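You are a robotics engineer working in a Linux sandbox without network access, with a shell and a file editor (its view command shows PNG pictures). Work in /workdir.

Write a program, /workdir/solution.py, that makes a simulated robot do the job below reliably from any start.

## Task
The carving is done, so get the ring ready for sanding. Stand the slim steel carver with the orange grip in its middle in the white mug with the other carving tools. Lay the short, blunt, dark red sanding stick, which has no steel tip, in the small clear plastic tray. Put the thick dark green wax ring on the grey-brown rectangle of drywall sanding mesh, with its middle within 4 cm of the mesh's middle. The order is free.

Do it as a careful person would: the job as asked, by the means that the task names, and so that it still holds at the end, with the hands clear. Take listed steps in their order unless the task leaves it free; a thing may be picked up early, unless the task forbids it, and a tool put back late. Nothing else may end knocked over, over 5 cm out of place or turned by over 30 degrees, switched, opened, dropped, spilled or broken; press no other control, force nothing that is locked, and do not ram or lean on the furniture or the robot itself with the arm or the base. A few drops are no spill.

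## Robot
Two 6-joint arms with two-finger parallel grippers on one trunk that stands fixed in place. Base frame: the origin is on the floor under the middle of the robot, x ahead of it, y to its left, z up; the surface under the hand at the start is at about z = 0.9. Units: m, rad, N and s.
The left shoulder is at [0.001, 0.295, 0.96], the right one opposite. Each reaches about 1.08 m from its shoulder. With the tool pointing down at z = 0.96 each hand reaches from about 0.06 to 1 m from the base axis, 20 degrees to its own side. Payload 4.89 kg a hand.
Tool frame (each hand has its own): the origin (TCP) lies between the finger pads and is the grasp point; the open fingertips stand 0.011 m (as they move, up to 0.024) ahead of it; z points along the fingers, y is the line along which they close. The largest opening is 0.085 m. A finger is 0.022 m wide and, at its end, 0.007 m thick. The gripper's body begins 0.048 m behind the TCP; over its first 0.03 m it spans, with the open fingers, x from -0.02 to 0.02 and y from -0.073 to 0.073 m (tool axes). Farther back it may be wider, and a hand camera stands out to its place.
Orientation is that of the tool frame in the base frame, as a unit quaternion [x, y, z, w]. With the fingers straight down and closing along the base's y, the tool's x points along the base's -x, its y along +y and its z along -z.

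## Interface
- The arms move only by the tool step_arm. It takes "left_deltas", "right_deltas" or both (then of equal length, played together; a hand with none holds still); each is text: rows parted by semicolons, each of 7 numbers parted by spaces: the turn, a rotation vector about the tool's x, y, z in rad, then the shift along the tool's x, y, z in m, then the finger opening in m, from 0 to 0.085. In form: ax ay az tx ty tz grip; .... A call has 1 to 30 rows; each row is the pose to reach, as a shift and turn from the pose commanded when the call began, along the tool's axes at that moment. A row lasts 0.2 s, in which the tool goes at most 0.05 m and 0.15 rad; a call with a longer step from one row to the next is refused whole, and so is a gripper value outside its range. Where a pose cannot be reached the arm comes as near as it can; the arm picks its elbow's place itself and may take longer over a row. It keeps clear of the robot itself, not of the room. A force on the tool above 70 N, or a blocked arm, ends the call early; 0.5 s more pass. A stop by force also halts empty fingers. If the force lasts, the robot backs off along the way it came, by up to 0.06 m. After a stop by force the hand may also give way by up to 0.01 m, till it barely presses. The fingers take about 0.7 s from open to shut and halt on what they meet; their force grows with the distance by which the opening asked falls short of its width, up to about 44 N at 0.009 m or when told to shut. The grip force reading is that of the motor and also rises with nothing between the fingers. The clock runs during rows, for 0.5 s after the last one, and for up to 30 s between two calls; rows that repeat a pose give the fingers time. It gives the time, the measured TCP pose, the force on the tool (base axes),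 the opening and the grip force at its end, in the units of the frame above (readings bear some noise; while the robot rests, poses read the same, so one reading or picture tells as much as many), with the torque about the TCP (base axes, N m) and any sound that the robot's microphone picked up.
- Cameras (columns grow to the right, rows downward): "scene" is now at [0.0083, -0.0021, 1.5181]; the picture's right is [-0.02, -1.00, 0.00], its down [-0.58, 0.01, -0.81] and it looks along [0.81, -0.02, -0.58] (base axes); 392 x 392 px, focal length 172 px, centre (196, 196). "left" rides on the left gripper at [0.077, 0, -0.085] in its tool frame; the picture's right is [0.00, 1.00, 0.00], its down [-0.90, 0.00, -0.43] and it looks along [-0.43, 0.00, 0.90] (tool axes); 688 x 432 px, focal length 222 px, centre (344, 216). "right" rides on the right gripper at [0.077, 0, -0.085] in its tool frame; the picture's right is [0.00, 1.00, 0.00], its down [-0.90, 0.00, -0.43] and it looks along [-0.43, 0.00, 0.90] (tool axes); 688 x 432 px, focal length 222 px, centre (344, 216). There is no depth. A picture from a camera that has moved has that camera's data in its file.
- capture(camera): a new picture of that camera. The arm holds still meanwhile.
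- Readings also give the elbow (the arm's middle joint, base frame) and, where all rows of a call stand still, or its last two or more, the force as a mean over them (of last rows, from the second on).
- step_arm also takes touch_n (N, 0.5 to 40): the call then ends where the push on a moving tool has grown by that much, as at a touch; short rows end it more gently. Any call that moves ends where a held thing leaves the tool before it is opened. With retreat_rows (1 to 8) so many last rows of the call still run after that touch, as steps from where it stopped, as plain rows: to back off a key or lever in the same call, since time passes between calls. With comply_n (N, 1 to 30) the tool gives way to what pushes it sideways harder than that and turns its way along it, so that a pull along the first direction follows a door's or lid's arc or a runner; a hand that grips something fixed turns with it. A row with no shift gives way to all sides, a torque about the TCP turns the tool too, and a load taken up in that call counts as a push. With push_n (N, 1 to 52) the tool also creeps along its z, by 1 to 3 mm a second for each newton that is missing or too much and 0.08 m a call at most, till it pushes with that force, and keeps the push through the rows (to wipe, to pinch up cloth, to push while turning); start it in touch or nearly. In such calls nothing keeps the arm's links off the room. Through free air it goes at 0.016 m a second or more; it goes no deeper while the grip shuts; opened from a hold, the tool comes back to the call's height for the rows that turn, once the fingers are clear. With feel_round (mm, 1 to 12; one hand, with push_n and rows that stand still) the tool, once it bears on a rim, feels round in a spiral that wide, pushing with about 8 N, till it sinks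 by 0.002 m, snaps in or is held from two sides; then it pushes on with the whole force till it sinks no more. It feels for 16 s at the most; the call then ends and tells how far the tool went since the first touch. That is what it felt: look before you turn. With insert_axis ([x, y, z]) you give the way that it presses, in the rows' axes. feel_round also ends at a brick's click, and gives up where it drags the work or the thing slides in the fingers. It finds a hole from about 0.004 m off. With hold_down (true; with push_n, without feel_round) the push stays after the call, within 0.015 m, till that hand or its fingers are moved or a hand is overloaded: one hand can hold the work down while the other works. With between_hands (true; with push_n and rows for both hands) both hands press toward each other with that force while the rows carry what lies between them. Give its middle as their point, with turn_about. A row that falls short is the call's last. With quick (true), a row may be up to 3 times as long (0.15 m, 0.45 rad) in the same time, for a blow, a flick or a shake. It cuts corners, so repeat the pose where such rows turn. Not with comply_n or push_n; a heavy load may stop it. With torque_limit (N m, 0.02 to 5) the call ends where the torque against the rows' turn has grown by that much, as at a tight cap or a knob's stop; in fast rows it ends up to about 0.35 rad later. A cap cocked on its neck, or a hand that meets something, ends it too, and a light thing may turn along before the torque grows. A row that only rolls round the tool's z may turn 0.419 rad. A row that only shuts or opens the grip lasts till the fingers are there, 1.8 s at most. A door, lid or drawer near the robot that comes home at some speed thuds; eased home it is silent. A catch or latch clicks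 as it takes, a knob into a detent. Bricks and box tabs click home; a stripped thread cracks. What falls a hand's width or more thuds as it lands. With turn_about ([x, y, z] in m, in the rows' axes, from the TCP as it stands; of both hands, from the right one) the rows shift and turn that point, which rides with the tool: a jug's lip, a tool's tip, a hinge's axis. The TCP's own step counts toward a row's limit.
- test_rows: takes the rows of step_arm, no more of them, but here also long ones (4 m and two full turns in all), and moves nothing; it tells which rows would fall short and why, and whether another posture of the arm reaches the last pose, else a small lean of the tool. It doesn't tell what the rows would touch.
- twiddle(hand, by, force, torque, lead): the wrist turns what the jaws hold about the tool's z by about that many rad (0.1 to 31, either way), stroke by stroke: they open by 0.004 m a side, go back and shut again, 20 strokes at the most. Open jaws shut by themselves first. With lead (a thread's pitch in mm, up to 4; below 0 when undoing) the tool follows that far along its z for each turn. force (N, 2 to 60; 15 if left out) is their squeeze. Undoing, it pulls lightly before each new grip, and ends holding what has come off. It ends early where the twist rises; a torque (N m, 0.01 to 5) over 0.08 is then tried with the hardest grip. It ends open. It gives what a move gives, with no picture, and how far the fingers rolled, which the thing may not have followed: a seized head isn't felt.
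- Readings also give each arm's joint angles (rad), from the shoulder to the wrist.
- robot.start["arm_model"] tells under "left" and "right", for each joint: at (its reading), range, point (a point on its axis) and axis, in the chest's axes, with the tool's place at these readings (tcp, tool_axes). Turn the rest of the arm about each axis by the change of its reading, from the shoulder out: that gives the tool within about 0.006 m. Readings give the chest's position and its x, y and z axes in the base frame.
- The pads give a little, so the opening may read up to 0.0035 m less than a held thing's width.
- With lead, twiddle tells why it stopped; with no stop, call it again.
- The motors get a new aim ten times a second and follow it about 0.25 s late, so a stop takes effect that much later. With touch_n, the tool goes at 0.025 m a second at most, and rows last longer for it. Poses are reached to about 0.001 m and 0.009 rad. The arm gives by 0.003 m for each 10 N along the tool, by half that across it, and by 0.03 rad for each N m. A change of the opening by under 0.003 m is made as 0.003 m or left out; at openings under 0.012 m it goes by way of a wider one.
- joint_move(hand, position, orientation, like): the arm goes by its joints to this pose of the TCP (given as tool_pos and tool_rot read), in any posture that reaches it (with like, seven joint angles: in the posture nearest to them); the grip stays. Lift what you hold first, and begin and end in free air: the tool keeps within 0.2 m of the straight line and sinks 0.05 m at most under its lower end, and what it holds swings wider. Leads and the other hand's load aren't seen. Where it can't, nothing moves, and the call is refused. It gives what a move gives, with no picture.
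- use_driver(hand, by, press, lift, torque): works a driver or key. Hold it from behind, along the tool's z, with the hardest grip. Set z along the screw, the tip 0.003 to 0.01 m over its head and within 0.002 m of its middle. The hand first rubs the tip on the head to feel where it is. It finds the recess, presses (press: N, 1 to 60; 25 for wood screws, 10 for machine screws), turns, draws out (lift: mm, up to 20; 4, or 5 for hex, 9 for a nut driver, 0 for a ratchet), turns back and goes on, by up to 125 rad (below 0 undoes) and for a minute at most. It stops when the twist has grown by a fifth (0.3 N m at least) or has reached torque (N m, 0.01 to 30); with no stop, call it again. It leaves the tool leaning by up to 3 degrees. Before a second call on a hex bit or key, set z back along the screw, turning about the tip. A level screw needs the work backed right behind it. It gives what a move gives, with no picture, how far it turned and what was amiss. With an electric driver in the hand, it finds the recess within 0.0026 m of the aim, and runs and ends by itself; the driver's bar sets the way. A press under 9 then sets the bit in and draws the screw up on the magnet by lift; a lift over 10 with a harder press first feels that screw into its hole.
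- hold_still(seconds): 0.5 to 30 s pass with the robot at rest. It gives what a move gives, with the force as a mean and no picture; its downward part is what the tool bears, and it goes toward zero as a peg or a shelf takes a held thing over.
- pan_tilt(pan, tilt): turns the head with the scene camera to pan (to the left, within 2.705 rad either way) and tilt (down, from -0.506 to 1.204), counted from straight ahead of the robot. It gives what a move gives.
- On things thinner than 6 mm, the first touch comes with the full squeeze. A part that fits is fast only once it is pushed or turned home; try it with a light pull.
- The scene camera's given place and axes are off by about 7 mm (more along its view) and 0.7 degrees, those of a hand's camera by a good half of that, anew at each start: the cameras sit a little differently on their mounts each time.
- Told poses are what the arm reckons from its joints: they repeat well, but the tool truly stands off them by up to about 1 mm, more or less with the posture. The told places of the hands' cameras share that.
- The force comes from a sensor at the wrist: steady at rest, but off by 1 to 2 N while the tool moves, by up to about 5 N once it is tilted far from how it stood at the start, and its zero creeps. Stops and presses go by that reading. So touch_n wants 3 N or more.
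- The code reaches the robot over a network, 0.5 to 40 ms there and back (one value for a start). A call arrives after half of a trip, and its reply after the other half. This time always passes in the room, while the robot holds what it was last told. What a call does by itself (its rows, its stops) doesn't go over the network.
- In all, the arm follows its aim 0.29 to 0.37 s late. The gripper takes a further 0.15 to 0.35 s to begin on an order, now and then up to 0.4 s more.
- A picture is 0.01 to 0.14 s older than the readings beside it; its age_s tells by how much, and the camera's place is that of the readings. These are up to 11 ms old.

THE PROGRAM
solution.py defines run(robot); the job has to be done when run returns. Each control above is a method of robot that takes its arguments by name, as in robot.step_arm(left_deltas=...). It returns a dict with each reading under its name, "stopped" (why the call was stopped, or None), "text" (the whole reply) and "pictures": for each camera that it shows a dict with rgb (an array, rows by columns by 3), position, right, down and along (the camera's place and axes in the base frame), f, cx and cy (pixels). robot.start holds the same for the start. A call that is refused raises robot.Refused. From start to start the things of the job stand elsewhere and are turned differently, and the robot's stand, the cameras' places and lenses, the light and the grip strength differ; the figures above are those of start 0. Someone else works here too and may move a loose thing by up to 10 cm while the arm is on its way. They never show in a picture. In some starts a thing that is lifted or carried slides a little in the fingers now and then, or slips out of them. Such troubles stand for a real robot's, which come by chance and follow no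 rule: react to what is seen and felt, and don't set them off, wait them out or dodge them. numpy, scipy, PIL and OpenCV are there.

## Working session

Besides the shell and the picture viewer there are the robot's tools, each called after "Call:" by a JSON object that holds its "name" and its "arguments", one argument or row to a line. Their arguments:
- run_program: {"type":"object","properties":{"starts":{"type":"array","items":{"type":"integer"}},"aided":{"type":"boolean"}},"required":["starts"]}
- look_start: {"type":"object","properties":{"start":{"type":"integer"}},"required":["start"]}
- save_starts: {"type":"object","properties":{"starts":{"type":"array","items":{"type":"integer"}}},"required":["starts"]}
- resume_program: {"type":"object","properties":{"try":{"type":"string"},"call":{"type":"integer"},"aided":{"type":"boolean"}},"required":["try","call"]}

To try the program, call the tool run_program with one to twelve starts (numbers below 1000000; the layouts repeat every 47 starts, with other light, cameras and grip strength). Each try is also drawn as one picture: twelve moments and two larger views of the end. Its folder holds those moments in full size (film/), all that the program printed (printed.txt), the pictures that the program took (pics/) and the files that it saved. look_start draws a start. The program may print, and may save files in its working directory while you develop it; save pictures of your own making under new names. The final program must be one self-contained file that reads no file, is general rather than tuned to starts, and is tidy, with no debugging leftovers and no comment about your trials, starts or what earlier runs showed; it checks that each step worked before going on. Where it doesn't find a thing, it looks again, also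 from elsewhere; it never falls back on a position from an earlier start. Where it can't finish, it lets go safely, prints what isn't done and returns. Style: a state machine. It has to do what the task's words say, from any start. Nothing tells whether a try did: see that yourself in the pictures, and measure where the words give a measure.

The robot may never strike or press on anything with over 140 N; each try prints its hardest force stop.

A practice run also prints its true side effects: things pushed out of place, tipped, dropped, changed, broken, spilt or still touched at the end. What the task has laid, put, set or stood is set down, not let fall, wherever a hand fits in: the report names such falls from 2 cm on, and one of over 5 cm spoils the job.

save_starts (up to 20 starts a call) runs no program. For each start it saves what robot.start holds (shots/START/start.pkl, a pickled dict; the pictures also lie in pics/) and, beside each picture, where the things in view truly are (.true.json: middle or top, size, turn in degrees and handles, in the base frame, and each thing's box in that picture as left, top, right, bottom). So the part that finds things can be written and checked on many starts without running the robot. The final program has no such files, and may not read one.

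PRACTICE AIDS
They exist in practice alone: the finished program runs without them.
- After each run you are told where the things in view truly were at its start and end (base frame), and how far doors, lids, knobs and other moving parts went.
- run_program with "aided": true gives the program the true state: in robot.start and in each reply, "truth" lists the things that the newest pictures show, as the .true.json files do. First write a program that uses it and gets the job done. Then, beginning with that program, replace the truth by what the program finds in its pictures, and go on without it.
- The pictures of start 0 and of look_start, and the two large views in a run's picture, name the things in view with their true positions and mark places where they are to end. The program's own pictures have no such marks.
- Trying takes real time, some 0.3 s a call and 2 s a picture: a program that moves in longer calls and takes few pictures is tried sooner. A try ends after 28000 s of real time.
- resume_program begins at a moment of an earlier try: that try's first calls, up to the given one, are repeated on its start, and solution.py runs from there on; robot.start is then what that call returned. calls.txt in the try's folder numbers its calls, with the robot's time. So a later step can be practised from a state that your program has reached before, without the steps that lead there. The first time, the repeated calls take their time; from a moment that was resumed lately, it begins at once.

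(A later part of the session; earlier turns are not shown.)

View /workdir/dev/a.png

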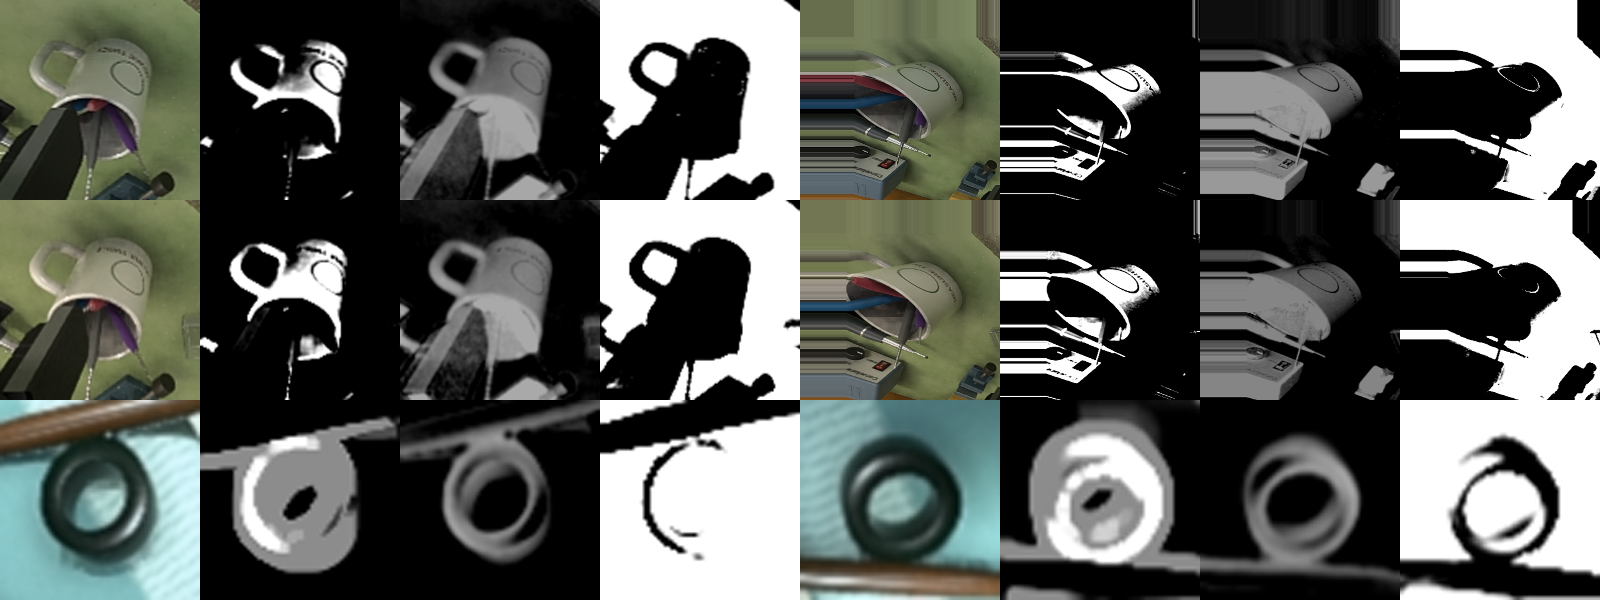

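```bash
cd /workdir; wc -l dev/p*.py; cat dev/p4_job.py
```

```text
  200 dev/p1_geom.py
   17 dev/p2_stub.py
  489 dev/p2_vision.py
  199 dev/p3_motion.py
  556 dev/p4_job.py
   19 dev/probe1.py
   26 dev/probe2.py
 1506 total
# -------------------------------------------------------------------------------------- chores

RISE = np.array([0, 0, 0.026])      # the last stretch down to a thing, and the first one up


def rest_on(poses, points, level):
    """Shift poses up or down until the lowest of these points of theirs is at a level."""
    return shift(z=level - apply(poses, points)[..., 2].min(-1)) @ poses


def pinch(pitch, gap):
    """Tool pose, pitched about its closing line, with the origin just inside the fingertips."""
    return turn("y", pitch) @ FINGERS_DOWN @ shift(z=0.005 - fingertip_z(gap))


class Chore:
    """One thing to be brought to one target by one hand."""

    text = thing = target = hand = None
    widths = (0, 0)         # openings that the fingers may read with the thing between them
    opening = 0.0           # opening with which they come down to it
    balls = None            # the thing's shape, for keeping it clear of others
    feels_bench = True      # whether the fingers find their height by touching the bench

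    def plan_pick(self, scene):
        """The tool pose in which to close the fingers."""
        raise NotImplementedError

    def plan_place(self, scene, held, joints):
        """The tool pose in which to let go, and the shift from there to where it sets out."""
        raise NotImplementedError

    def is_done(self, scene, picture):
        """Whether a picture of the target shows the thing in its place."""
        raise NotImplementedError

    def _best(self, poses, costs, room, gap, **options):
        index, cost = rate(self.hand, poses, costs, room, gap, **options)
        return (None if index is None else poses[index]), cost

    def _effort(self, poses, joints):
        return 0 if joints is None else 0.1 * np.abs(joints_for(self.hand, poses) - joints).sum(-1)

    def load(self, held):
        """The thing's balls in the tool frame, where held is its pose in that frame."""
        return np.column_stack([apply(held, self.balls[:, :3]), self.balls[:, 3]])


class LayStick(Chore):
    text = "lay the sanding stick in the clear tray"
    thing, target, hand = STICK, TRAY, "right"
    widths, opening = (0.007, 0.021), 0.034
    balls = chain((-0.03, 0, 0.008), (0.03, 0, 0.008), 0.007, 7)

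    def plan_pick(self, scene):
        """Of the holds with which the tray can be reached too, take the plainest."""
        room = scene.room(without=STICK)
        pitches, offsets = grid(np.radians([0, 15, -15, 25, -25, 35, 45, 55]),
                                [0, 0.013, -0.013, 0.026, -0.026])
        hold_costs = pitches ** 2 + 500 * offsets ** 2
        flip, skew, roll = grid([0, np.pi], np.radians([0, 7, -7]),
                                np.radians(np.arange(-18, 19, 2)))
        best, best_cost = None, np.inf
        for k in np.argsort(hold_costs):
            if hold_costs[k] >= best_cost:
                break
            hold = rest_on(shift(offsets[k]) @ pinch(pitches[k], 0.012), fingertips(0.012), 0.002)
            poses = scene.at[STICK] @ turn("z", flip + skew) @ self._rolled(roll, 0) @ hold
            poses = rest_on(poses, fingertips(self.opening), place_of(scene.at[STICK])[2] + 0.002)
            pose, cost = self._best(poses, hold_costs[k] + 25 * roll ** 2 + 25 * skew ** 2, room,
                                    self.opening, ways=[RISE], wanted=0.012)
            if cost < best_cost:
                cost += self._placing(scene, room, np.linalg.inv(hold), None)[1]
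            if cost < best_cost:
                best, best_cost = pose, cost
        return best

    def plan_place(self, scene, held, joints):
        return self._placing(scene, scene.room(without=STICK), held, joints)[0], RISE

    @staticmethod
    def _rolled(roll, dip):
        return shift(z=0.008) @ turn("y", dip) @ turn("x", roll) @ shift(z=-0.008)

    def _placing(self, scene, room, held, joints):
        flip, lie, roll, dip = grid([0, np.pi], range(7), np.radians(np.arange(-36, 37, 3)),
                                    np.radians([0, 8, -8, 16, -16]))
        skew = np.radians([0, 0, 0, 12, -12, 23, -23])[lie]
        side = np.array([0, 0.008, -0.008, 0, 0, 0, 0])[lie]
        sticks = scene.at[TRAY] @ shift(y=side) @ turn("z", flip + skew) @ self._rolled(roll, dip)
        poses = rest_on(sticks, STICK.outline, BENCH_Z + Tray.FLOOR) @ np.linalg.inv(held)
        costs = (3 * roll ** 2 + 12 * dip ** 2 + 2 * skew ** 2 + 20 * np.abs(side)
                 + self._effort(poses, joints))
        return self._best(poses, costs, room, 0.018, ways=[RISE, -0.035 * poses[:, :3, 2]])

    def is_done(self, scene, picture):
        if not scene.note(picture, STICK, scene.at[TRAY]):
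            return False
        ends = apply(np.linalg.inv(scene.at[TRAY]) @ scene.at[STICK], STICK.outline)
        return bool((np.abs(ends[:, :2]) < [0.0455, 0.0305]).all())


class StandCarver(Chore):
    text = "stand the orange carver in the mug"
    thing, target, hand = CARVER, MUG, "right"
    widths, opening = (0.0015, 0.011), 0.024
    balls = chain((-0.072, 0, 0.0035), (0.072, 0, 0.0035), 0.0035, 19)
    FOOT = shift(-0.0755, 0, 0.0035)    # the end that goes into the mug, in the carver's frame
    STROKE = 0.108

    def plan_pick(self, scene):
        """Hold the grip near one end, the fingers slanting toward the other."""
        flip, skew, roll, pitch = grid([0, np.pi], np.radians([0, 6, -6]), np.radians([0, 4, -4]),
                                       np.radians([30, 40, 50]))
        corner = shift(0.011, 0, -fingertip_z(self.opening))
        poses = (scene.at[CARVER] @ turn("z", flip) @ shift(0.021) @ turn("z", skew)
                 @ turn("x", roll) @ turn("y", pitch) @ FINGERS_DOWN @ corner)
        poses = rest_on(poses, fingertips(self.opening), BENCH_Z)
        costs = 60 * skew ** 2 + 200 * roll ** 2 + 5 * (pitch - np.radians(40)) ** 2
        return self._best(poses, costs, scene.room(without=CARVER), self.opening, ways=[RISE],
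                          wanted=0.012)[0]

    def plan_place(self, scene, held, joints):
        """Go down the freest channel between the other tools, leaning toward the rim."""
        bearing, low, high, twist = grid(np.radians(np.arange(0, 360, 8)), [0.012, 0.017, 0.022],
                                         [0.021, 0.026], np.radians([-15, 0, 15]))
        foot = place_of(turn("z", bearing + twist) @ shift(low, 0, Mug.FLOOR))
        top = place_of(turn("z", bearing) @ shift(high, 0, Mug.HEIGHT))
        free = cKDTree(scene.mug_points()).query(np.linspace(foot, top, 30))[0].min(0)
        foot, top = apply(scene.at[MUG], foot), apply(scene.at[MUG], top)
        for blocked in scene.blocked:
            free -= 0.006 * (np.linalg.norm(foot[:, :2] - blocked[:2], axis=1) < 0.012)
        line, spin, short = grid(np.argsort(-free)[:120], np.radians(np.arange(0, 360, 15)),
                                 [0, 0.006, 0.012])
        up = unit(top - foot)[line]
        across = unit(np.cross(up, [1, 0, 0]))
        frames = shift(*foot[line].T)
        frames[:, :3, :3] = np.stack([up, across, np.cross(up, across)], -1)
        poses = frames @ turn("x", spin) @ shift(short) @ np.linalg.inv(held @ self.FOOT)
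        costs = 400 * (free.max() - free[line]) + 120 * short + self._effort(poses, joints)
        index, _ = rate(self.hand, poses, costs, scene.room(without=CARVER), 0.016,
                        ways=[0.03 * up, self.STROKE * up, -0.035 * poses[:, :3, 2]])
        return (None, None) if index is None else (poses[index], self.STROKE * up[index])

    def is_done(self, scene, picture):
        return CARVER.area_in_mug(picture, scene.at[MUG]) > 12e-6


class PutRing(Chore):
    text = "put the green wax ring on the sanding mesh"
    thing, target, hand = RING, MESH, "left"
    widths, opening = (0.019, 0.031), 0.04
    balls = np.column_stack([circle(0.008, 0.006, 6), np.full(6, 0.006)])
    feels_bench = False

    def plan_pick(self, scene):
        """Close along whatever lies next to the ring, both fingertips low on its wall.

        Where the reach demands a lean, it is about the closing line, on the fingers' corners.
        """
        spin, pitch, roll, side = grid(np.radians(np.arange(0, 360, 4)),
                                       np.radians([0, 6, -6, 12, -12, 20, 28, 36, 44]),
                                       np.radians([0, 2, -2, 4, -4]), [0, 0.002, -0.002])
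        ring = scene.at[RING]
        corner = shift(0.011 * np.clip(pitch / 0.4, -1, 1), 0, -fingertip_z(0.026))
        poses = (ring @ turn("z", spin) @ shift(side) @ turn("x", roll) @ turn("y", pitch)
                 @ FINGERS_DOWN @ corner)
        poses = rest_on(poses, fingertips(0.026), place_of(ring)[2] + 0.001)
        costs = 200 * roll ** 2 + np.abs(pitch) + 150 * np.abs(side)
        return self._best(poses, costs, scene.room(without=RING), self.opening,
                          ways=[0.6 * RISE], wanted=0.008)[0]

    def plan_place(self, scene, held, joints):
        """The ring is let go a hair over the mesh, which would slide away under a push."""
        away = outward(self.hand, place_of(scene.at[MESH]))
        spin, lean, near = grid(np.radians(np.arange(0, 360, 15)), np.radians([0, 5, 10, 15, 20]),
                                [0, 0.012])
        rings = (shift(*place_of(scene.at[MESH])) @ turn("z", np.arctan2(away[1], away[0]))
                 @ shift(-near) @ turn("y", -lean) @ turn("z", spin))
        lowest = np.vstack([apply(held, RING.outline), fingertips(0.026)])
        poses = rest_on(rings @ np.linalg.inv(held), lowest, BENCH_Z + 0.004)
        costs = 10 * lean ** 2 + 30 * near + self._effort(poses, joints)
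        return self._best(poses, costs, scene.room(without=RING), self.opening, ways=[RISE],
                          wanted=0.02)[0], RISE

    def is_done(self, scene, picture):
        return (scene.note(picture, RING, scene.at[MESH])
                and apart(scene.at[RING], scene.at[MESH]) < 0.032)


# --------------------------------------------------------------------------------------- scene

class Scene:
    """What is known of the bench."""

    SURE, LIKELY = 0.65, 0.25       # weights of a sighting that is believed, or worth a closer look

    def __init__(self):
        self.at = {}                                    # thing -> pose
        self.leads = {thing: [] for thing in THINGS}    # sightings not yet followed up
        self.clutter = Clutter()
        self.beside_ring = np.zeros((0, 3))
        self.mug_tools = np.zeros((0, 3))               # in the mug's frame
        self.blocked = []                               # places where the carver did not go down

    def note(self, picture, thing, near, within=0.15):
        """Update a thing's pose from a picture; tells whether it was surely seen."""
        sightings = thing.find(picture, place_of(near), within)
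        if not sightings or sightings[0].weight < self.SURE:
            return False
        self.at[thing] = sightings[0].pose
        return True

    def gather(self, pictures, things):
        """Collect leads to things from wide views."""
        for thing in things:
            self.leads[thing] = sorted(
                (sighting for picture in pictures
                 for sighting in thing.find(picture, [*place_of(picture.tool)[:2], BENCH_Z], 0.42)
                 if sighting.weight > self.LIKELY), key=lambda sighting: -sighting.weight)

    def mug_points(self):
        wall = [circle(radius, z, 60) for radius in (Mug.BORE, Mug.RADIUS)
                for z in np.linspace(0, Mug.HEIGHT, 17)]
        return np.vstack([*wall, self.mug_tools])

    def room(self, without=None):
        clouds = [self.clutter.points, self.beside_ring]
        for thing, pose in self.at.items():
            if thing is MUG:
                handle = [circle(radius, z, 48) for radius in (0.06, 0.078)
                          for z in (0.03, 0.055, 0.08)]
                crown = [] if without is CARVER else [circle(0.057, 0.141, 48)]
                clouds.append(apply(pose, np.vstack([self.mug_points(), *handle, *crown])))
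            elif thing is not without and thing is not MESH:
                clouds.append(apply(pose, thing.edge_points()))
        return Room(*clouds)


# ----------------------------------------------------------------------------------------- job

def over(x, y, z, lean=0.0):
    return shift(x, y, z) @ turn("y", -lean) @ FINGERS_DOWN


PARKED = {"left": over(0.42, 0.4, 1.12), "right": over(0.42, -0.4, 1.12)}
SURVEY = {"left": [over(0.7, -0.1, 1.1, 0.1), over(0.9, 0.36, 1.09, 0.3)],
          "right": [over(0.42, -0.36, 1.16), over(0.68, -0.26, 1.15, 0.12),
                    over(0.86, -0.16, 1.1, 0.33)]}
SEARCH = {"left": [over(0.86, 0.48, 1.08, 0.3), over(0.88, 0.15, 1.08, 0.33),
                   over(0.8, -0.05, 1.1, 0.33), over(0.6, -0.1, 1.1, 0.05)],
          "right": [over(0.78, 0.02, 1.1, 0.25), over(0.9, -0.32, 1.1, 0.35),
                    over(0.62, -0.48, 1.1, 0.05), over(0.55, -0.12, 1.1),
                    over(0.36, -0.52, 1.1, -0.2)]}
VIEWS = {MUG: (0.18, 0.0), TRAY: (0.2, 0.1), MESH: (0.25, 0.3), STICK: (0.2, 0.1),
         CARVER: (0.22, 0.1), RING: (0.18, 0.3)}        # distance and slant of a close look
MOST_TRIES = 7


class Job:
    """The state machine: each state is a method that returns the next one, or None at the end."""

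    def __init__(self, robot):
        self.arms = {hand: Arm(robot, hand) for hand in ("left", "right")}
        self.scene = Scene()
        self.chores = [LayStick(), StandCarver(), PutRing()]
        self.tries = dict.fromkeys(self.chores, 0)
        self.done, self.surveyed = set(), set()
        self.reviews = 0
        self.chore, self.arm = None, self.arms["left"]
        self.grasp = self.held = self.release = self.way_in = None

    def run(self):
        state = self.choose
        while state is not None:
            try:
                state = state()
            except Trouble as trouble:
                print(f"{state.__name__}: {trouble}")
                state = self.choose if state == self.recover else self.recover

    # States

    def choose(self):
        """Take up the next chore that is still open."""
        for chore in self.chores:
            if chore not in self.done and self.tries[chore] < MOST_TRIES:
                self.tries[chore] += 1
                self.chore = chore
                self.use(chore.hand)
                return self.prepare if chore.hand in self.surveyed else self.survey
        return self.review

    def survey(self):
        """Look over the bench with this hand, until its camera is calibrated too."""
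        arm, scene = self.arm, self.scene
        pictures = list(self.wide_views(SURVEY[arm.hand]))
        more = self.wide_views(SEARCH[arm.hand][::-1])
        while arm.camera.contrast < 0.25:
            pictures.append(next(more, None))
            if pictures[-1] is None:
                raise Trouble(f"the {arm.hand} camera does not see its fingers")
        self.surveyed.add(arm.hand)
        things = {thing for chore in self.chores if chore.hand == arm.hand
                  for thing in (chore.thing, chore.target)} | {MESH}
        scene.gather(pictures, things)
        for thing in things:
            if scene.leads[thing] and scene.leads[thing][0].weight > scene.SURE:
                scene.at[thing] = scene.leads[thing][0].pose
        for picture in pictures:
            scene.clutter.carve(picture, scene.at)
        if MUG in things:
            self.locate(MUG)
        return self.prepare

    def prepare(self):
        """Have a close look at the target, then at the thing."""
        self.locate(self.chore.target)
        self.locate(self.chore.thing)
        return self.approach

    def approach(self):
        """Hover over the thing until it is seen where the grasp was planned for."""
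        arm, thing, scene = self.arm, self.chore.thing, self.scene
        for _ in range(4):
            planned_for = scene.at[thing]
            grasp = self.chore.plan_pick(scene)
            if grasp is None:
                raise Trouble(f"there is no safe way to take the {thing.name}")
            arm.opening = 0.05
            arm.travel(above(arm.hand, grasp, 0.055), scene.room())
            sighting = thing.confirm(arm.snap(), planned_for)
            if sighting.score < 0.5:
                self.locate(thing)
                continue
            scene.at[thing] = sighting.pose
            change = thing.change(planned_for, sighting.pose)
            self.grasp = change @ grasp
            if (apart(self.grasp, grasp) < 0.005 and abs(yaw_of(change)) < 0.08
                    and np.isfinite(joints_for(arm.hand, self.grasp)).all()):
                return self.take
        raise Trouble(f"the {thing.name} does not stay where it is seen")

    def take(self):
        """Come down, close the fingers and lift."""
        arm, chore = self.arm, self.chore
        arm.opening = chore.opening
        arm.glide(above(arm.hand, self.grasp, RISE[2]))
        if chore.feels_bench:
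            arm.feel(shift(z=-0.007) @ self.grasp, step=0.003)
            if place_of(arm.pose)[2] > place_of(self.grasp)[2] + 0.005:
                raise Trouble("the fingers came down on something")
            arm.glide(shift(z=0.0012) @ arm.pose)
        elif arm.feel(self.grasp):
            arm.glide(shift(z=0.002) @ arm.pose)
        arm.set_opening(0)
        self.grasp = arm.pose
        self.held = chore.thing.between_fingers(np.linalg.inv(arm.pose) @ self.scene.at[chore.thing])
        arm.load = chore.load(self.held)
        self.check_hold()
        arm.glide(above(arm.hand, arm.pose, 0.015), step=0.005)
        arm.glide(above(arm.hand, arm.pose, 0.02))
        self.check_hold(arm.snap())
        return self.carry

    def carry(self):
        """Bring the thing over its target, until target and hold are seen as they were planned."""
        arm, chore, scene = self.arm, self.chore, self.scene
        target_stays = False
        for _ in range(6):
            target, held = scene.at[chore.target], self.held
            release, self.way_in = chore.plan_place(scene, held, arm.joints)
            if release is None:
                raise Trouble(f"there is no safe way to the {chore.target.name}")
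            arm.travel(above(arm.hand, shift(*self.way_in) @ release, 0.012), self.room())
            picture = arm.snap()
            self.check_hold(picture)
            sighting = chore.target.confirm(picture, target)
            if not target_stays and (sighting.score < 0.5 or apart(sighting.pose, target) > 0.005):
                self.locate(chore.target)
                target_stays = apart(scene.at[chore.target], target) < 0.005
                continue
            self.release = release @ held @ np.linalg.inv(self.held)
            slid = np.linalg.inv(release) @ self.release
            if (np.linalg.norm(place_of(slid)) < 0.003 and np.trace(slid) > 3.995
                    and np.isfinite(joints_for(arm.hand, self.release)).all()):
                return self.set_down
        raise Trouble(f"the {chore.target.name} does not stay where it is seen")

    def set_down(self):
        """Lower the thing until it touches, and let go if that is as deep as it should be."""
        arm = self.arm
        entry = shift(*self.way_in) @ self.release
        arm.glide(entry)
        beyond = 0.004 if self.chore.feels_bench else 0.0
        arm.feel(shift(*(-beyond * unit(self.way_in))) @ self.release, step=0.003)
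        if self.holding() and (place_of(arm.pose) - place_of(self.release))[2] > 0.01:
            self.scene.blocked.append(apply(self.release, arm.load[:1, :3])[0])
            arm.glide(entry, step=0.008)
            self.tries[self.chore] += 1
            if self.tries[self.chore] > MOST_TRIES:
                raise Trouble(f"the {self.chore.thing.name} does not go in")
            self.check_hold(self.locate(self.chore.target))
            return self.carry
        self.let_go()
        return self.check

    def check(self):
        """See that the thing lies or stands where it should."""
        if self.seen_done(self.chore):
            self.done.add(self.chore)
        else:
            print(f"check: the {self.chore.thing.name} is not in its place")
        return self.choose

    def recover(self):
        """Put back whatever is held and get the hand clear."""
        arm = self.arm
        if self.held is None:
            if place_of(arm.pose)[2] < BENCH_Z + 0.06:
                arm.glide(above(arm.hand, arm.pose, 0.03))
        else:
            try:
                if self.holding():
                    self.put_back()
            finally:
                self.let_go()
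        target = self.scene.at.get(self.chore.target)
        near_target = target is not None and apart(arm.pose, target) < 0.12
        self.tries[self.chore] += near_target
        return self.check if near_target and self.tries[self.chore] <= MOST_TRIES else self.choose

    def review(self):
        return self.finish

    def finish(self):
        """Draw the hand back and tell what is left."""
        try:
            self.park()
        except Trouble as trouble:
            print(f"finish: {trouble}")
        for chore in self.chores:
            print(("done: " if chore in self.done else "NOT done: ") + chore.text)

    # Hands

    def room(self):
        return self.scene.room(without=None if self.held is None else self.chore.thing)

    def park(self):
        self.arm.travel(PARKED[self.arm.hand], self.room())

    def use(self, hand):
        """Work with this hand from now on, the other one out of its way."""
        if self.arm.hand != hand:
            self.park()
        self.arm = self.arms[hand]

    def holding(self):
        return self.chore.widths[0] < self.arm.gap < self.chore.widths[1]

    def check_hold(self, picture=None):
        """Feel, and see in the picture, that the thing is in the fingers and how."""
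        if not self.holding():
            raise Trouble(f"the {self.chore.thing.name} is not in the fingers")
        if picture is not None:
            self.held = self.chore.thing.in_hand(picture, self.held)
            self.arm.load = self.chore.load(self.held)

    def put_back(self):
        """Bring the thing down where it was taken or, with no way there, straight below."""
        arm = self.arm
        try:
            arm.travel(above(arm.hand, self.grasp, 0.04), self.room())
            arm.feel(self.grasp, step=0.003)
        except Trouble:
            arm.feel(shift(z=BENCH_Z - place_of(arm.pose)[2]) @ arm.pose, step=0.004)

    def let_go(self):
        arm = self.arm
        lying = arm.pose @ self.held
        self.scene.at[self.chore.thing] = (shift(*place_of(lying)[:2], BENCH_Z)
                                           @ turn("z", yaw_of(lying)))
        self.held = arm.load = None
        arm.set_opening(arm.gap + 0.011)
        arm.glide(arm.pose @ shift(z=-0.04), step=0.008)

    # Eyes

    def wide_views(self, poses):
        """Pictures from those of the poses that the hand can get to."""
        for pose in poses:
            if self.held is None:
                self.arm.opening = WIDE_OPEN
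            with suppress(NoWay):
                self.arm.travel(pose, self.room())
                yield self.arm.snap()

    def close_view(self, thing, pose, aside):
        distance, slant = VIEWS[thing]
        if self.held is None:
            self.arm.opening = WIDE_OPEN
        spot = place_of(pose) + [0, 0, thing.outline[:, 2].max()]
        return self.arm.look(spot, distance, self.room(), slant, aside)

    def places_to_try(self, thing):
        """Where a thing was last seen, then the leads that are left, then those of a new search."""
        scene = self.scene
        if thing in scene.at:
            yield scene.at[thing]
        yield from (lead.pose for lead in scene.leads[thing][:4])
        for picture in self.wide_views(SURVEY[self.arm.hand][::-1] + SEARCH[self.arm.hand]):
            scene.gather([picture], [thing])
            yield from (lead.pose for lead in scene.leads[thing][:2])

    def locate(self, thing, aside=0.0):
        """Find a thing in a close view, searching for it if need be. Gives that picture."""
        tried = []
        for pose in self.places_to_try(thing):
            repeats = sum(apart(pose, other) < 0.04 for other in tried)
            tried.append(pose)
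            if repeats < 2:
                with suppress(NoWay):
                    picture = self.inspect(thing, pose, aside + 0.25 * repeats)
                    if picture is not None:
                        return picture
        raise Trouble(f"the {thing.name} is nowhere to be seen")

    def inspect(self, thing, pose, aside):
        """Look for a thing near a pose and note it and what is round it. Gives the picture."""
        scene = self.scene
        picture = self.close_view(thing, pose, aside + (0.3 if thing is RING else 0))
        sightings = thing.find(picture, place_of(pose), 0.16)
        if sightings and sightings[0].weight > scene.LIKELY and apart(sightings[0].pose, pose) > 0.03:
            pose = sightings[0].pose
            picture = self.close_view(thing, pose, aside + (0.3 if thing is RING else 0))
        if not scene.note(picture, thing, pose, within=0.05):
            return None
        if thing is MUG:
            scene.mug_tools = MUG.tools(picture, scene.at[MUG])
        if thing is RING:
            first, other = scene.at[RING], self.close_view(RING, scene.at[RING], aside - 0.35)
            if not scene.note(other, RING, first, within=0.03):
                return None
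            scene.at[RING] = RING.triangulate([picture, other], [first, scene.at[RING]])
            scene.beside_ring = RING.neighbours([picture, other], scene.at[RING])
        scene.clutter.carve(picture, scene.at)
        return picture

    def seen_done(self, chore):
        return any(chore.is_done(self.scene, self.locate(chore.target, aside))
                   for aside in (0, 0.3, -0.3))


def run(robot):
    Job(robot).run()
```

```bash
cd /workdir; cat dev/p1_geom.py dev/p3_motion.py; cat dev/hook_log.py; cat dev/build.sh
```

```text
"""Get a wax ring ready for sanding.

The sanding stick is laid in the clear tray, the orange carver is stood in the mug and the green
ring is put on the sanding mesh. Things are found by fitting their outlines to the hand cameras'
pictures. Grasps, views and routes are chosen with a model of the arms, clear of what was seen.
A state machine (class Job) runs the steps and checks each of them.

Poses are 4x4 matrices in the base frame; most functions also take stacks of them.
"""
from contextlib import suppress
from functools import cached_property, partial
from typing import NamedTuple

import cv2
import numpy as np
from scipy import ndimage
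from scipy.spatial import cKDTree
from scipy.spatial.transform import Rotation

BENCH_Z = 0.9
CEILING_Z, CEILING_FROM = 1.40, 0.78    # headroom kept for lamps and shelves, from this radius on
WIDE_OPEN = 0.085


# ------------------------------------------------------------------------------------ geometry

def shift(x=0.0, y=0.0, z=0.0):
    x, y, z = np.broadcast_arrays(x, y, z)
    pose = np.tile(np.eye(4), x.shape + (1, 1))
    pose[..., :3, 3] = np.stack([x, y, z], -1)
    return pose


def turn(axis, angle):
    angle = np.asarray(angle, float)
    i, j = {"x": (1, 2), "y": (2, 0), "z": (0, 1)}[axis]
    pose = np.tile(np.eye(4), angle.shape + (1, 1))
    pose[..., i, i] = pose[..., j, j] = np.cos(angle)
    pose[..., j, i] = np.sin(angle)
    pose[..., i, j] = -np.sin(angle)
    return pose


def apply(pose, points):
    return points @ np.swapaxes(pose[..., :3, :3], -1, -2) + pose[..., None, :3, 3]


def place_of(pose):
    return pose[..., :3, 3]


def yaw_of(pose):
    return np.arctan2(pose[..., 1, 0], pose[..., 0, 0])


def apart(pose, other):
    """Level distance between two poses."""
    return np.linalg.norm(pose[..., :2, 3] - other[..., :2, 3], axis=-1)


def unit(vector):
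    return vector / np.linalg.norm(vector, axis=-1, keepdims=True)


def grid(*axes):
    return [a.ravel() for a in np.meshgrid(*axes, indexing="ij")]


def box(length, width, bottom, top):
    return np.stack(grid([-length / 2, length / 2], [-width / 2, width / 2], [bottom, top]), -1)


def circle(radius, z, count=24):
    angle = np.linspace(0, 2 * np.pi, count, endpoint=False)
    return np.stack([radius * np.cos(angle), radius * np.sin(angle), np.full(count, z)], -1)


FINGERS_DOWN = turn("y", np.pi)


# ----------------------------------------------------------------------------------- arm model
# Written for the right arm; the left one is its mirror image.

ARM_BASE = np.array([0.06, -0.42, 0.96])
UPPER_ARM, FOREARM, WRIST_SIDE, WRIST_LINK, HAND = 0.425, 0.392, 0.134, 0.1, 0.242
TOOL_MOUNT = turn("x", -np.pi / 2) @ turn("z", np.pi)
MIRROR = {"right": np.eye(4), "left": np.diag([1.0, -1.0, 1.0, 1.0])}
JOINT_MIN = np.array([-1.3, -1.2, 0.14, -0.6, 0.4, -3.02])
JOINT_MAX = np.array([1.0, 1.9, 2.52, 3.6, 2.7, 3.02])


def joints_for(hand, pose):
    """The six joint angles that give a tool pose; NaN where it is out of reach."""
    pose = MIRROR[hand] @ pose @ MIRROR[hand]
    wrist = place_of(pose) - HAND * pose[..., :3, 2] - ARM_BASE
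    with np.errstate(invalid="ignore"):
        out = np.sqrt(wrist[..., 0] ** 2 + wrist[..., 1] ** 2 - WRIST_SIDE ** 2)
        pan = np.arctan2(wrist[..., 1], wrist[..., 0]) - np.arctan2(WRIST_SIDE, out)
        local = turn("z", -pan) @ pose
        swing = np.arccos(local[..., 1, 2])
        pitch = np.arctan2(-local[..., 0, 2], -local[..., 2, 2])
        x, z = out - WRIST_LINK * np.cos(pitch), wrist[..., 2] + WRIST_LINK * np.sin(pitch)
        elbow = np.arccos((x * x + z * z - UPPER_ARM ** 2 - FOREARM ** 2)
                          / (2 * UPPER_ARM * FOREARM))
    lift = np.arctan2(x, z) - np.arctan2(FOREARM * np.sin(elbow),
                                         UPPER_ARM + FOREARM * np.cos(elbow))
    rest = turn("x", swing) @ turn("y", -pitch) @ local @ TOOL_MOUNT.T
    roll = np.arctan2(rest[..., 0, 2], rest[..., 0, 0])
    joints = np.stack([pan, lift, elbow, lift + elbow - pitch, swing, roll], -1)
    allowed = ((joints >= JOINT_MIN) & (joints <= JOINT_MAX)).all(-1, keepdims=True)
    return np.where(allowed, joints, np.nan)


def link_frames(hand, joints):
    """Poses of the forearm, the wrist link and the tool."""
    pan, lift, elbow, bend, swing, roll = np.moveaxis(joints, -1, 0)
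    forearm = (shift(*ARM_BASE) @ turn("z", pan) @ turn("y", lift) @ shift(z=UPPER_ARM)
               @ turn("y", elbow))
    link = forearm @ shift(0, WRIST_SIDE, FOREARM) @ turn("y", -bend)
    tool = (link @ shift(WRIST_LINK) @ turn("x", -swing) @ turn("y", roll) @ shift(y=HAND)
            @ TOOL_MOUNT)
    return MIRROR[hand] @ forearm, MIRROR[hand] @ link, MIRROR[hand] @ tool @ MIRROR[hand]


def outward(hand, place):
    """Level direction from an arm's base to a place."""
    return unit((place - MIRROR[hand][:3, :3] @ ARM_BASE) * [1, 1, 0])


def chain(start, end, radius, count):
    """A row of balls (x, y, z, radius)."""
    return np.linspace([*start, radius], [*end, radius], count)


FOREARM_BALLS = np.vstack([chain((0, 0.007, 0.15), (0, 0.007, FOREARM), 0.043, 9),
                           chain((0, -0.03, FOREARM), (0, 0.11, FOREARM), 0.044, 6)])
LINK_BALLS = chain((-0.035, 0, 0), (WRIST_LINK, 0, 0), 0.044, 6)


def fingertip_z(gap):
    """How far the fingertips stand ahead of the TCP at an opening."""
    return np.sqrt(0.0575 ** 2 - (gap / 2 - 0.0055) ** 2) - 0.033


def fingertips(gap):
    """Outer corners of the two fingertips, in the tool frame."""
    return box(0.022, gap + 0.015, fingertip_z(gap), fingertip_z(gap))[::2]


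def finger_balls(gap):
    y, tip = gap / 2, fingertip_z(gap)
    one = [chain((x, y + 0.004, tip - 0.003), (x, y + 0.004, tip - 0.033), 0.004, 6)
           for x in (-0.0075, 0.0075)]
    one.append(chain((0, y + 0.007, tip - 0.012), (0, y + 0.009, tip - 0.036), 0.007, 4))
    one = np.vstack(one)
    return np.vstack([one, one * [1, -1, 1, 1]])


def hand_balls(gap):
    y, tip = gap / 2, fingertip_z(gap)
    knuckle = (0, 0.055 + 0.08 * gap, -0.064 - 0.27 * gap)
    side = np.vstack([chain((0, y + 0.024, tip - 0.051), knuckle, 0.014, 4)]
                     + [chain((x, y + 0.008, tip - 0.045), (x, 0.013, -0.07), 0.011, 4)
                        for x in (-0.012, 0.012)])
    body = chain((0, 0, -0.1), (0, 0, -HAND - 0.025), 0.046, 7)
    camera = chain((-0.048, 0, -0.103), (0.082, 0, -0.098), 0.029, 5)
    return np.vstack([side, side * [1, -1, 1, 1], body, camera])


class Room:
    """What an arm has to keep clear of: the bench top, the headroom and a cloud of points."""

    def __init__(self, *clouds):
        self.tree = cKDTree(np.vstack([np.zeros((1, 3)), *clouds]))

    def _room(self, frame, balls, over_bench):
        centres = apply(frame, balls[..., :3])
        room = self.tree.query(centres, distance_upper_bound=balls[..., 3].max() + 0.07)[0]
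        if over_bench:
            room = np.minimum(room, centres[..., 2] - BENCH_Z)
            inside = CEILING_FROM - np.hypot(centres[..., 0], centres[..., 1])
            room = np.minimum(room, np.maximum(CEILING_Z - centres[..., 2], inside) + 0.03)
        return (room - balls[..., 3]).min(-1)

    def clearance(self, hand, joints, gap, load=None, landing=False):
        """Least free distance round the arm and its load (balls in the tool frame).

        The room round the arm's links counts by half, so that they get a wider berth. When
        landing, the fingers and the load may come down to the bench top.
        """
        forearm, link, tool = link_frames(hand, joints)
        rooms = [self._room(forearm, FOREARM_BALLS, True) / 2,
                 self._room(link, LINK_BALLS, True) / 2,
                 self._room(tool, hand_balls(gap), True),
                 self._room(tool, finger_balls(gap), not landing)]
        if load is not None:
            rooms.append(self._room(tool, load, not landing))
        return np.minimum(np.min(rooms, 0), 0.035)


# -------------------------------------------------------------------------------------- motion

class Trouble(Exception):
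    """A step did not work."""


class NoWay(Trouble):
    """A move was not begun, for want of reach or room."""


class Arm:
    """One arm with its gripper and camera."""

    ROUTE_ROOM = 0.02

    def __init__(self, robot, hand):
        self.robot, self.hand = robot, hand
        self.reply = robot.start
        self.opening = WIDE_OPEN
        self.load = None        # balls round what is held, in the tool frame
        self.camera = Camera(robot.start["pictures"][hand])

    @property
    def pose(self):
        pose = shift(*self.reply[f"{self.hand}_tool_pos"])
        pose[:3, :3] = Rotation.from_quat(self.reply[f"{self.hand}_tool_rot"]).as_matrix()
        return pose

    @property
    def joints(self):
        return np.delete(self.reply[f"{self.hand}_joint angles"], 2)

    @property
    def gap(self):
        return float(np.clip(self.reply[f"{self.hand}_finger_gap"], 0, WIDE_OPEN))

    def follow(self, poses, **options):
        """Go through the poses, one a row. Gives the reason if the arm was stopped."""
        for first in range(0, len(poses), 30):
            steps = np.linalg.inv(self.pose) @ poses[first:first + 30]
            rows = np.column_stack([Rotation.from_matrix(steps[:, :3, :3]).as_rotvec(),
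                                    place_of(steps), np.full(len(steps), self.opening)])
            text = ";".join(" ".join(f"{value:.5f}" for value in row) for row in rows)
            try:
                self.reply = self.robot.step_arm(**{f"{self.hand}_deltas": text}, **options)
            except self.robot.Refused as refusal:
                raise Trouble(f"a move was refused ({refusal})") from refusal
            if self.reply["stopped"]:
                return self.reply["stopped"]
        return None

    def _line(self, goal, step):
        start = self.pose
        spin = Rotation.from_matrix(start[:3, :3].T @ goal[:3, :3]).as_rotvec()
        way = place_of(goal) - place_of(start)
        count = int(max(np.linalg.norm(way) / step, np.linalg.norm(spin) / 0.08)) + 1
        share = np.arange(1, count + 1)[:, None] / count
        poses = shift(*(place_of(start) + share * way).T)
        poses[:, :3, :3] = start[:3, :3] @ Rotation.from_rotvec(share * spin).as_matrix()
        return poses

    def _run(self, poses):
        """Go through the poses and come to rest."""
        stopped = self.follow(np.concatenate([poses, poses[[-1, -1]]]))
        if stopped:
            raise Trouble(f"the {self.hand} arm was stopped ({stopped})")
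        if np.linalg.norm(place_of(self.pose) - place_of(poses[-1])) > 0.012:
            raise Trouble(f"the {self.hand} arm fell short")

    def glide(self, goal, step=0.015):
        """Go along a straight line."""
        self._run(self._line(goal, step))

    def feel(self, goal, step=0.002, force=3.5):
        """Go slowly along a straight line until something is touched; tells whether it was."""
        return bool(self.follow(self._line(goal, step), touch_n=force))

    def set_opening(self, opening):
        self.opening = float(np.clip(opening, 0, WIDE_OPEN))
        self.follow(np.stack([self.pose] * 3))

    def travel(self, goal, room):
        """Go to a pose by the shortest of several routes that keeps clear of the room."""
        end = joints_for(self.hand, goal)
        if np.isnan(end).any():
            raise NoWay("a pose is out of reach")
        gap = max(self.gap, self.opening)
        at_ends = room.clearance(self.hand, np.stack([self.joints, end]), gap, self.load)
        best, best_slack = None, -np.inf
        for corners in self._routes(goal, end):
            path = self._sample(corners)
            poses = link_frames(self.hand, path)[2]
            wanted = np.full(len(path), self.ROUTE_ROOM)
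            for pose, at_end in zip((self.pose, goal), at_ends):
                away = np.linalg.norm(place_of(poses) - place_of(pose), axis=1)
                wanted = np.minimum(wanted, at_end - 0.003 + 0.15 * away)
            free = room.clearance(self.hand, path, gap, self.load)
            slack = (free - wanted).min()
            if slack > best_slack and (free >= np.minimum(wanted, 0.008) - 0.002).all():
                best, best_slack = poses, slack
            if best_slack >= -0.001:
                break
        if best is None:
            raise NoWay("there is no free route")
        self._run(best[2::3])

    def snap(self):
        data = self.robot.capture(camera=self.hand)["pictures"][self.hand]
        if self.gap > WIDE_OPEN - 0.001 and self.camera.contrast < 0.6:
            self.camera.calibrate(data["rgb"])
        return Picture(self.camera, data, self.gap, self.load)

    def look(self, spot, distance, room, slant=0.0, aside=0.0):
        """Take a picture of a spot from above, slanting outward and aside by about these angles.

        With a load, the hand stays farther off and looks past it.
        """
        away = outward(self.hand, spot)
        empty = self.load is None
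        lean, spin, row, column = grid(np.arange(-0.3, 1.0, 0.1),
                                       np.radians(np.arange(-180, 180, 15)), [0.1, 0.25, 0.4],
                                       0 if empty else [-0.45, 0.45])
        sight = turn("z", np.arctan2(away[1], away[0])) @ turn("x", aside) @ turn("y", -lean)
        poses = (shift(*spot) @ sight @ shift(z=distance + (0 if empty else 0.06)) @ turn("z", spin)
                 @ FINGERS_DOWN @ turn("y", column) @ turn("x", -row) @ np.linalg.inv(LENS))
        effort = np.abs(joints_for(self.hand, poses) - self.joints) @ [1, 1, 0.5, 0.5, 0.5, 0.3]
        costs = 10 * (lean - slant) ** 2 + 0.3 * effort + (1 + poses[:, 2, 2])
        index, _ = rate(self.hand, poses, costs, room, max(self.gap, self.opening), self.load,
                        wanted=0.03)
        if index is None:
            raise NoWay("there is no pose to look from")
        self.travel(poses[index], room)
        return self.snap()

    def _routes(self, goal, end):
        """Corners of routes in joint space: the direct one, then over raised and drawn-in poses."""
        yield [self.joints, end]
        anchors = np.stack([self.pose, link_frames(self.hand, (self.joints + end) / 2)[2], goal])
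        away = outward(self.hand, place_of(anchors))
        for up in (0, 0.02, 0.04, 0.07, 0.1, 0.14, 0.18):
            for back, aside in zip(*grid([0, 0.03, 0.08, 0.16], [0, 0.08, -0.08])):
                offset = [0, 0, up] - back * away + aside * np.cross([0, 0, 1], away)
                vias = joints_for(self.hand, shift(*offset.T) @ anchors)
                for chosen in ([1], [0], [2], [0, 2], [0, 1, 2]):
                    if not np.isnan(vias[chosen]).any():
                        yield [self.joints, *vias[chosen], end]

    def _leg(self, start, end):
        """Joint angles from start to end, the TCP on a straight line if the joints allow it."""
        plain = np.linspace(start, end, 40)
        poses = link_frames(self.hand, plain)[2]
        poses[:, :3, 3] = np.linspace(place_of(poses[0]), place_of(poses[-1]), len(poses))
        straight = np.vstack([start, joints_for(self.hand, poses[1:])])
        return straight if (np.abs(straight - plain) < 0.6).all() else plain

    def _sample(self, corners):
        """Joint angles along a route, three for each row that it takes."""
        fine = np.vstack([self._leg(a, b) for a, b in zip(corners, corners[1:])])
        poses = link_frames(self.hand, fine)[2]
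        steps = np.linalg.inv(poses[:-1]) @ poses[1:]
        rows = np.max([np.linalg.norm(place_of(steps), axis=1) / 0.035,
                       Rotation.from_matrix(steps[:, :3, :3]).magnitude() / 0.125,
                       np.abs(np.diff(fine, axis=0)).max(1) / 0.15], 0)
        rows = np.concatenate([[0], np.cumsum(rows)])
        marks = np.linspace(0, rows[-1], 3 * (int(rows[-1]) + 1) + 1)[1:]
        return np.column_stack([np.interp(marks, rows, column) for column in fine.T])


def rate(hand, poses, costs, room, gap, load=None, ways=(), wanted=0.008):
    """Add to the candidate poses' costs what they lack in reach and in free room.

    Each of the ways is a shift in the base frame at which a pose has to be feasible as well.
    Gives the index of the best candidate and its cost, which is infinite if none will do.
    """
    stages = [poses] + [shift(*np.transpose(way)) @ poses for way in ways]
    joints = np.stack([joints_for(hand, stage) for stage in stages])
    costs = (costs + 10 * np.maximum(0, 0.4 - joints[..., 2]).max(0) ** 2
             + 3 * np.maximum(0, np.abs(joints[0, :, 5]) - 2.8))
    order = np.argsort(costs)[:np.isfinite(costs).sum()]
    best, best_cost = None, np.inf
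    for first in range(0, len(order), 40):
        batch = order[first:first + 40]
        if costs[batch[0]] >= best_cost:
            break
        free = room.clearance(hand, joints[:, batch], gap, load, landing=True).min(0)
        totals = np.where(free > 0, costs[batch] + 3 * np.maximum(0, 1 - free / wanted) ** 2,
                          np.inf)
        if totals.min() < best_cost:
            best, best_cost = batch[totals.argmin()], totals.min()
    return best, best_cost


def above(hand, pose, height):
    """The pose raised, and drawn in toward the arm as far as its reach demands."""
    back = np.arange(0, 0.1, 0.005)[:, None] * outward(hand, place_of(pose))
    poses = shift(*([0, 0, height] - back).T) @ pose
    return poses[np.argmax(joints_for(hand, poses)[:, 2] > 0.2)]




import pickle, time
LOG=[]; TRUTH={}
import builtins
def print(*a):
    with open('log.txt','a') as f: builtins.print(*a,file=f)
    if not str(a[0]).startswith(('[',' ','done')): builtins.print(*a)
class Spy:
    def __init__(s,r): s.r=r
    def __getattr__(s,n): return getattr(s.r,n)
    def capture(s,camera): s.last=s.r.capture(camera=camera); return s.last
_snap=Arm.snap
def snap(self):
    p=_snap(self); r=self.robot.last
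    LOG.append(dict(name=STATE[0],cam=self.hand,pic=r['pictures'][self.hand],truth=r.get('truth'),pose=self.pose,gap=self.gap,held=JOB[0].held,load=self.load,contrast=self.camera.contrast,at={k.name:v for k,v in JOB[0].scene.at.items()}))
    return p
Arm.snap=snap
STATE=['']; JOB=[None]
def wrap(name):
    f=getattr(Job,name)
    def g(self):
        JOB[0]=self; STATE[0]=name+':'+(self.chore.thing.name if self.chore else '')
        t=time.process_time()
        try: return f(self)
        finally:
            if name not in('choose',): print(f"[{self.arm.reply['t']:.0f}s cpu{time.process_time()-t:.1f} pic{len(LOG)}] {STATE[0]} p={np.round(place_of(self.arm.pose),3)} z={np.round(self.arm.pose[:3,2],2)} gap={self.arm.gap:.4f}")
    g.__name__=name
    setattr(Job,name,g)
for n in 'survey choose prepare approach take carry set_down check recover review finish'.split(): wrap(n)
_feel=Arm.feel
def feel(self,goal,*a,**k):
    r=_feel(self,goal,*a,**k)
    print('   feel',r,'short',np.round(place_of(self.pose)-place_of(goal),4),'tip',round(apply(self.pose,fingertips(self.gap))[:,2].min(),4),'roll',round(np.degrees(np.arcsin(self.pose[2,1]))),'q',np.round(self.joints[[2,5]],2), '' if not r or 'as much as' in self.reply['stopped'] else self.reply['stopped'])
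    return r
Arm.feel=feel
_follow=Arm.follow
def follow(self,*a,**k):
    r=_follow(self,*a,**k)
    for l in self.reply['text'].split('\n'):
        if 'sound' in l or 'hear' in l: print('   ',l)
    return r
Arm.follow=follow
_run=run
def run(robot):
    TRUTH['start']=robot.start.get('truth')
    try: _run(Spy(robot))
    finally: pickle.dump(LOG,open('log.pkl','wb'))
cd /workdir; cat dev/p1_geom.py dev/p2_vision.py dev/p3_motion.py dev/p4_job.py $1 > solution.py; python3 -c "
import solution as s,numpy as np
for d in (s.SURVEY,s.SEARCH):
    for h,P in d.items():
        q=s.joints_for(h,np.array(P)); assert np.isfinite(q).all(),(h,q); c=s.Room().clearance(h,q,.085); assert c.min()>.005,(h,c)
"; rm -rf __pycache__
```

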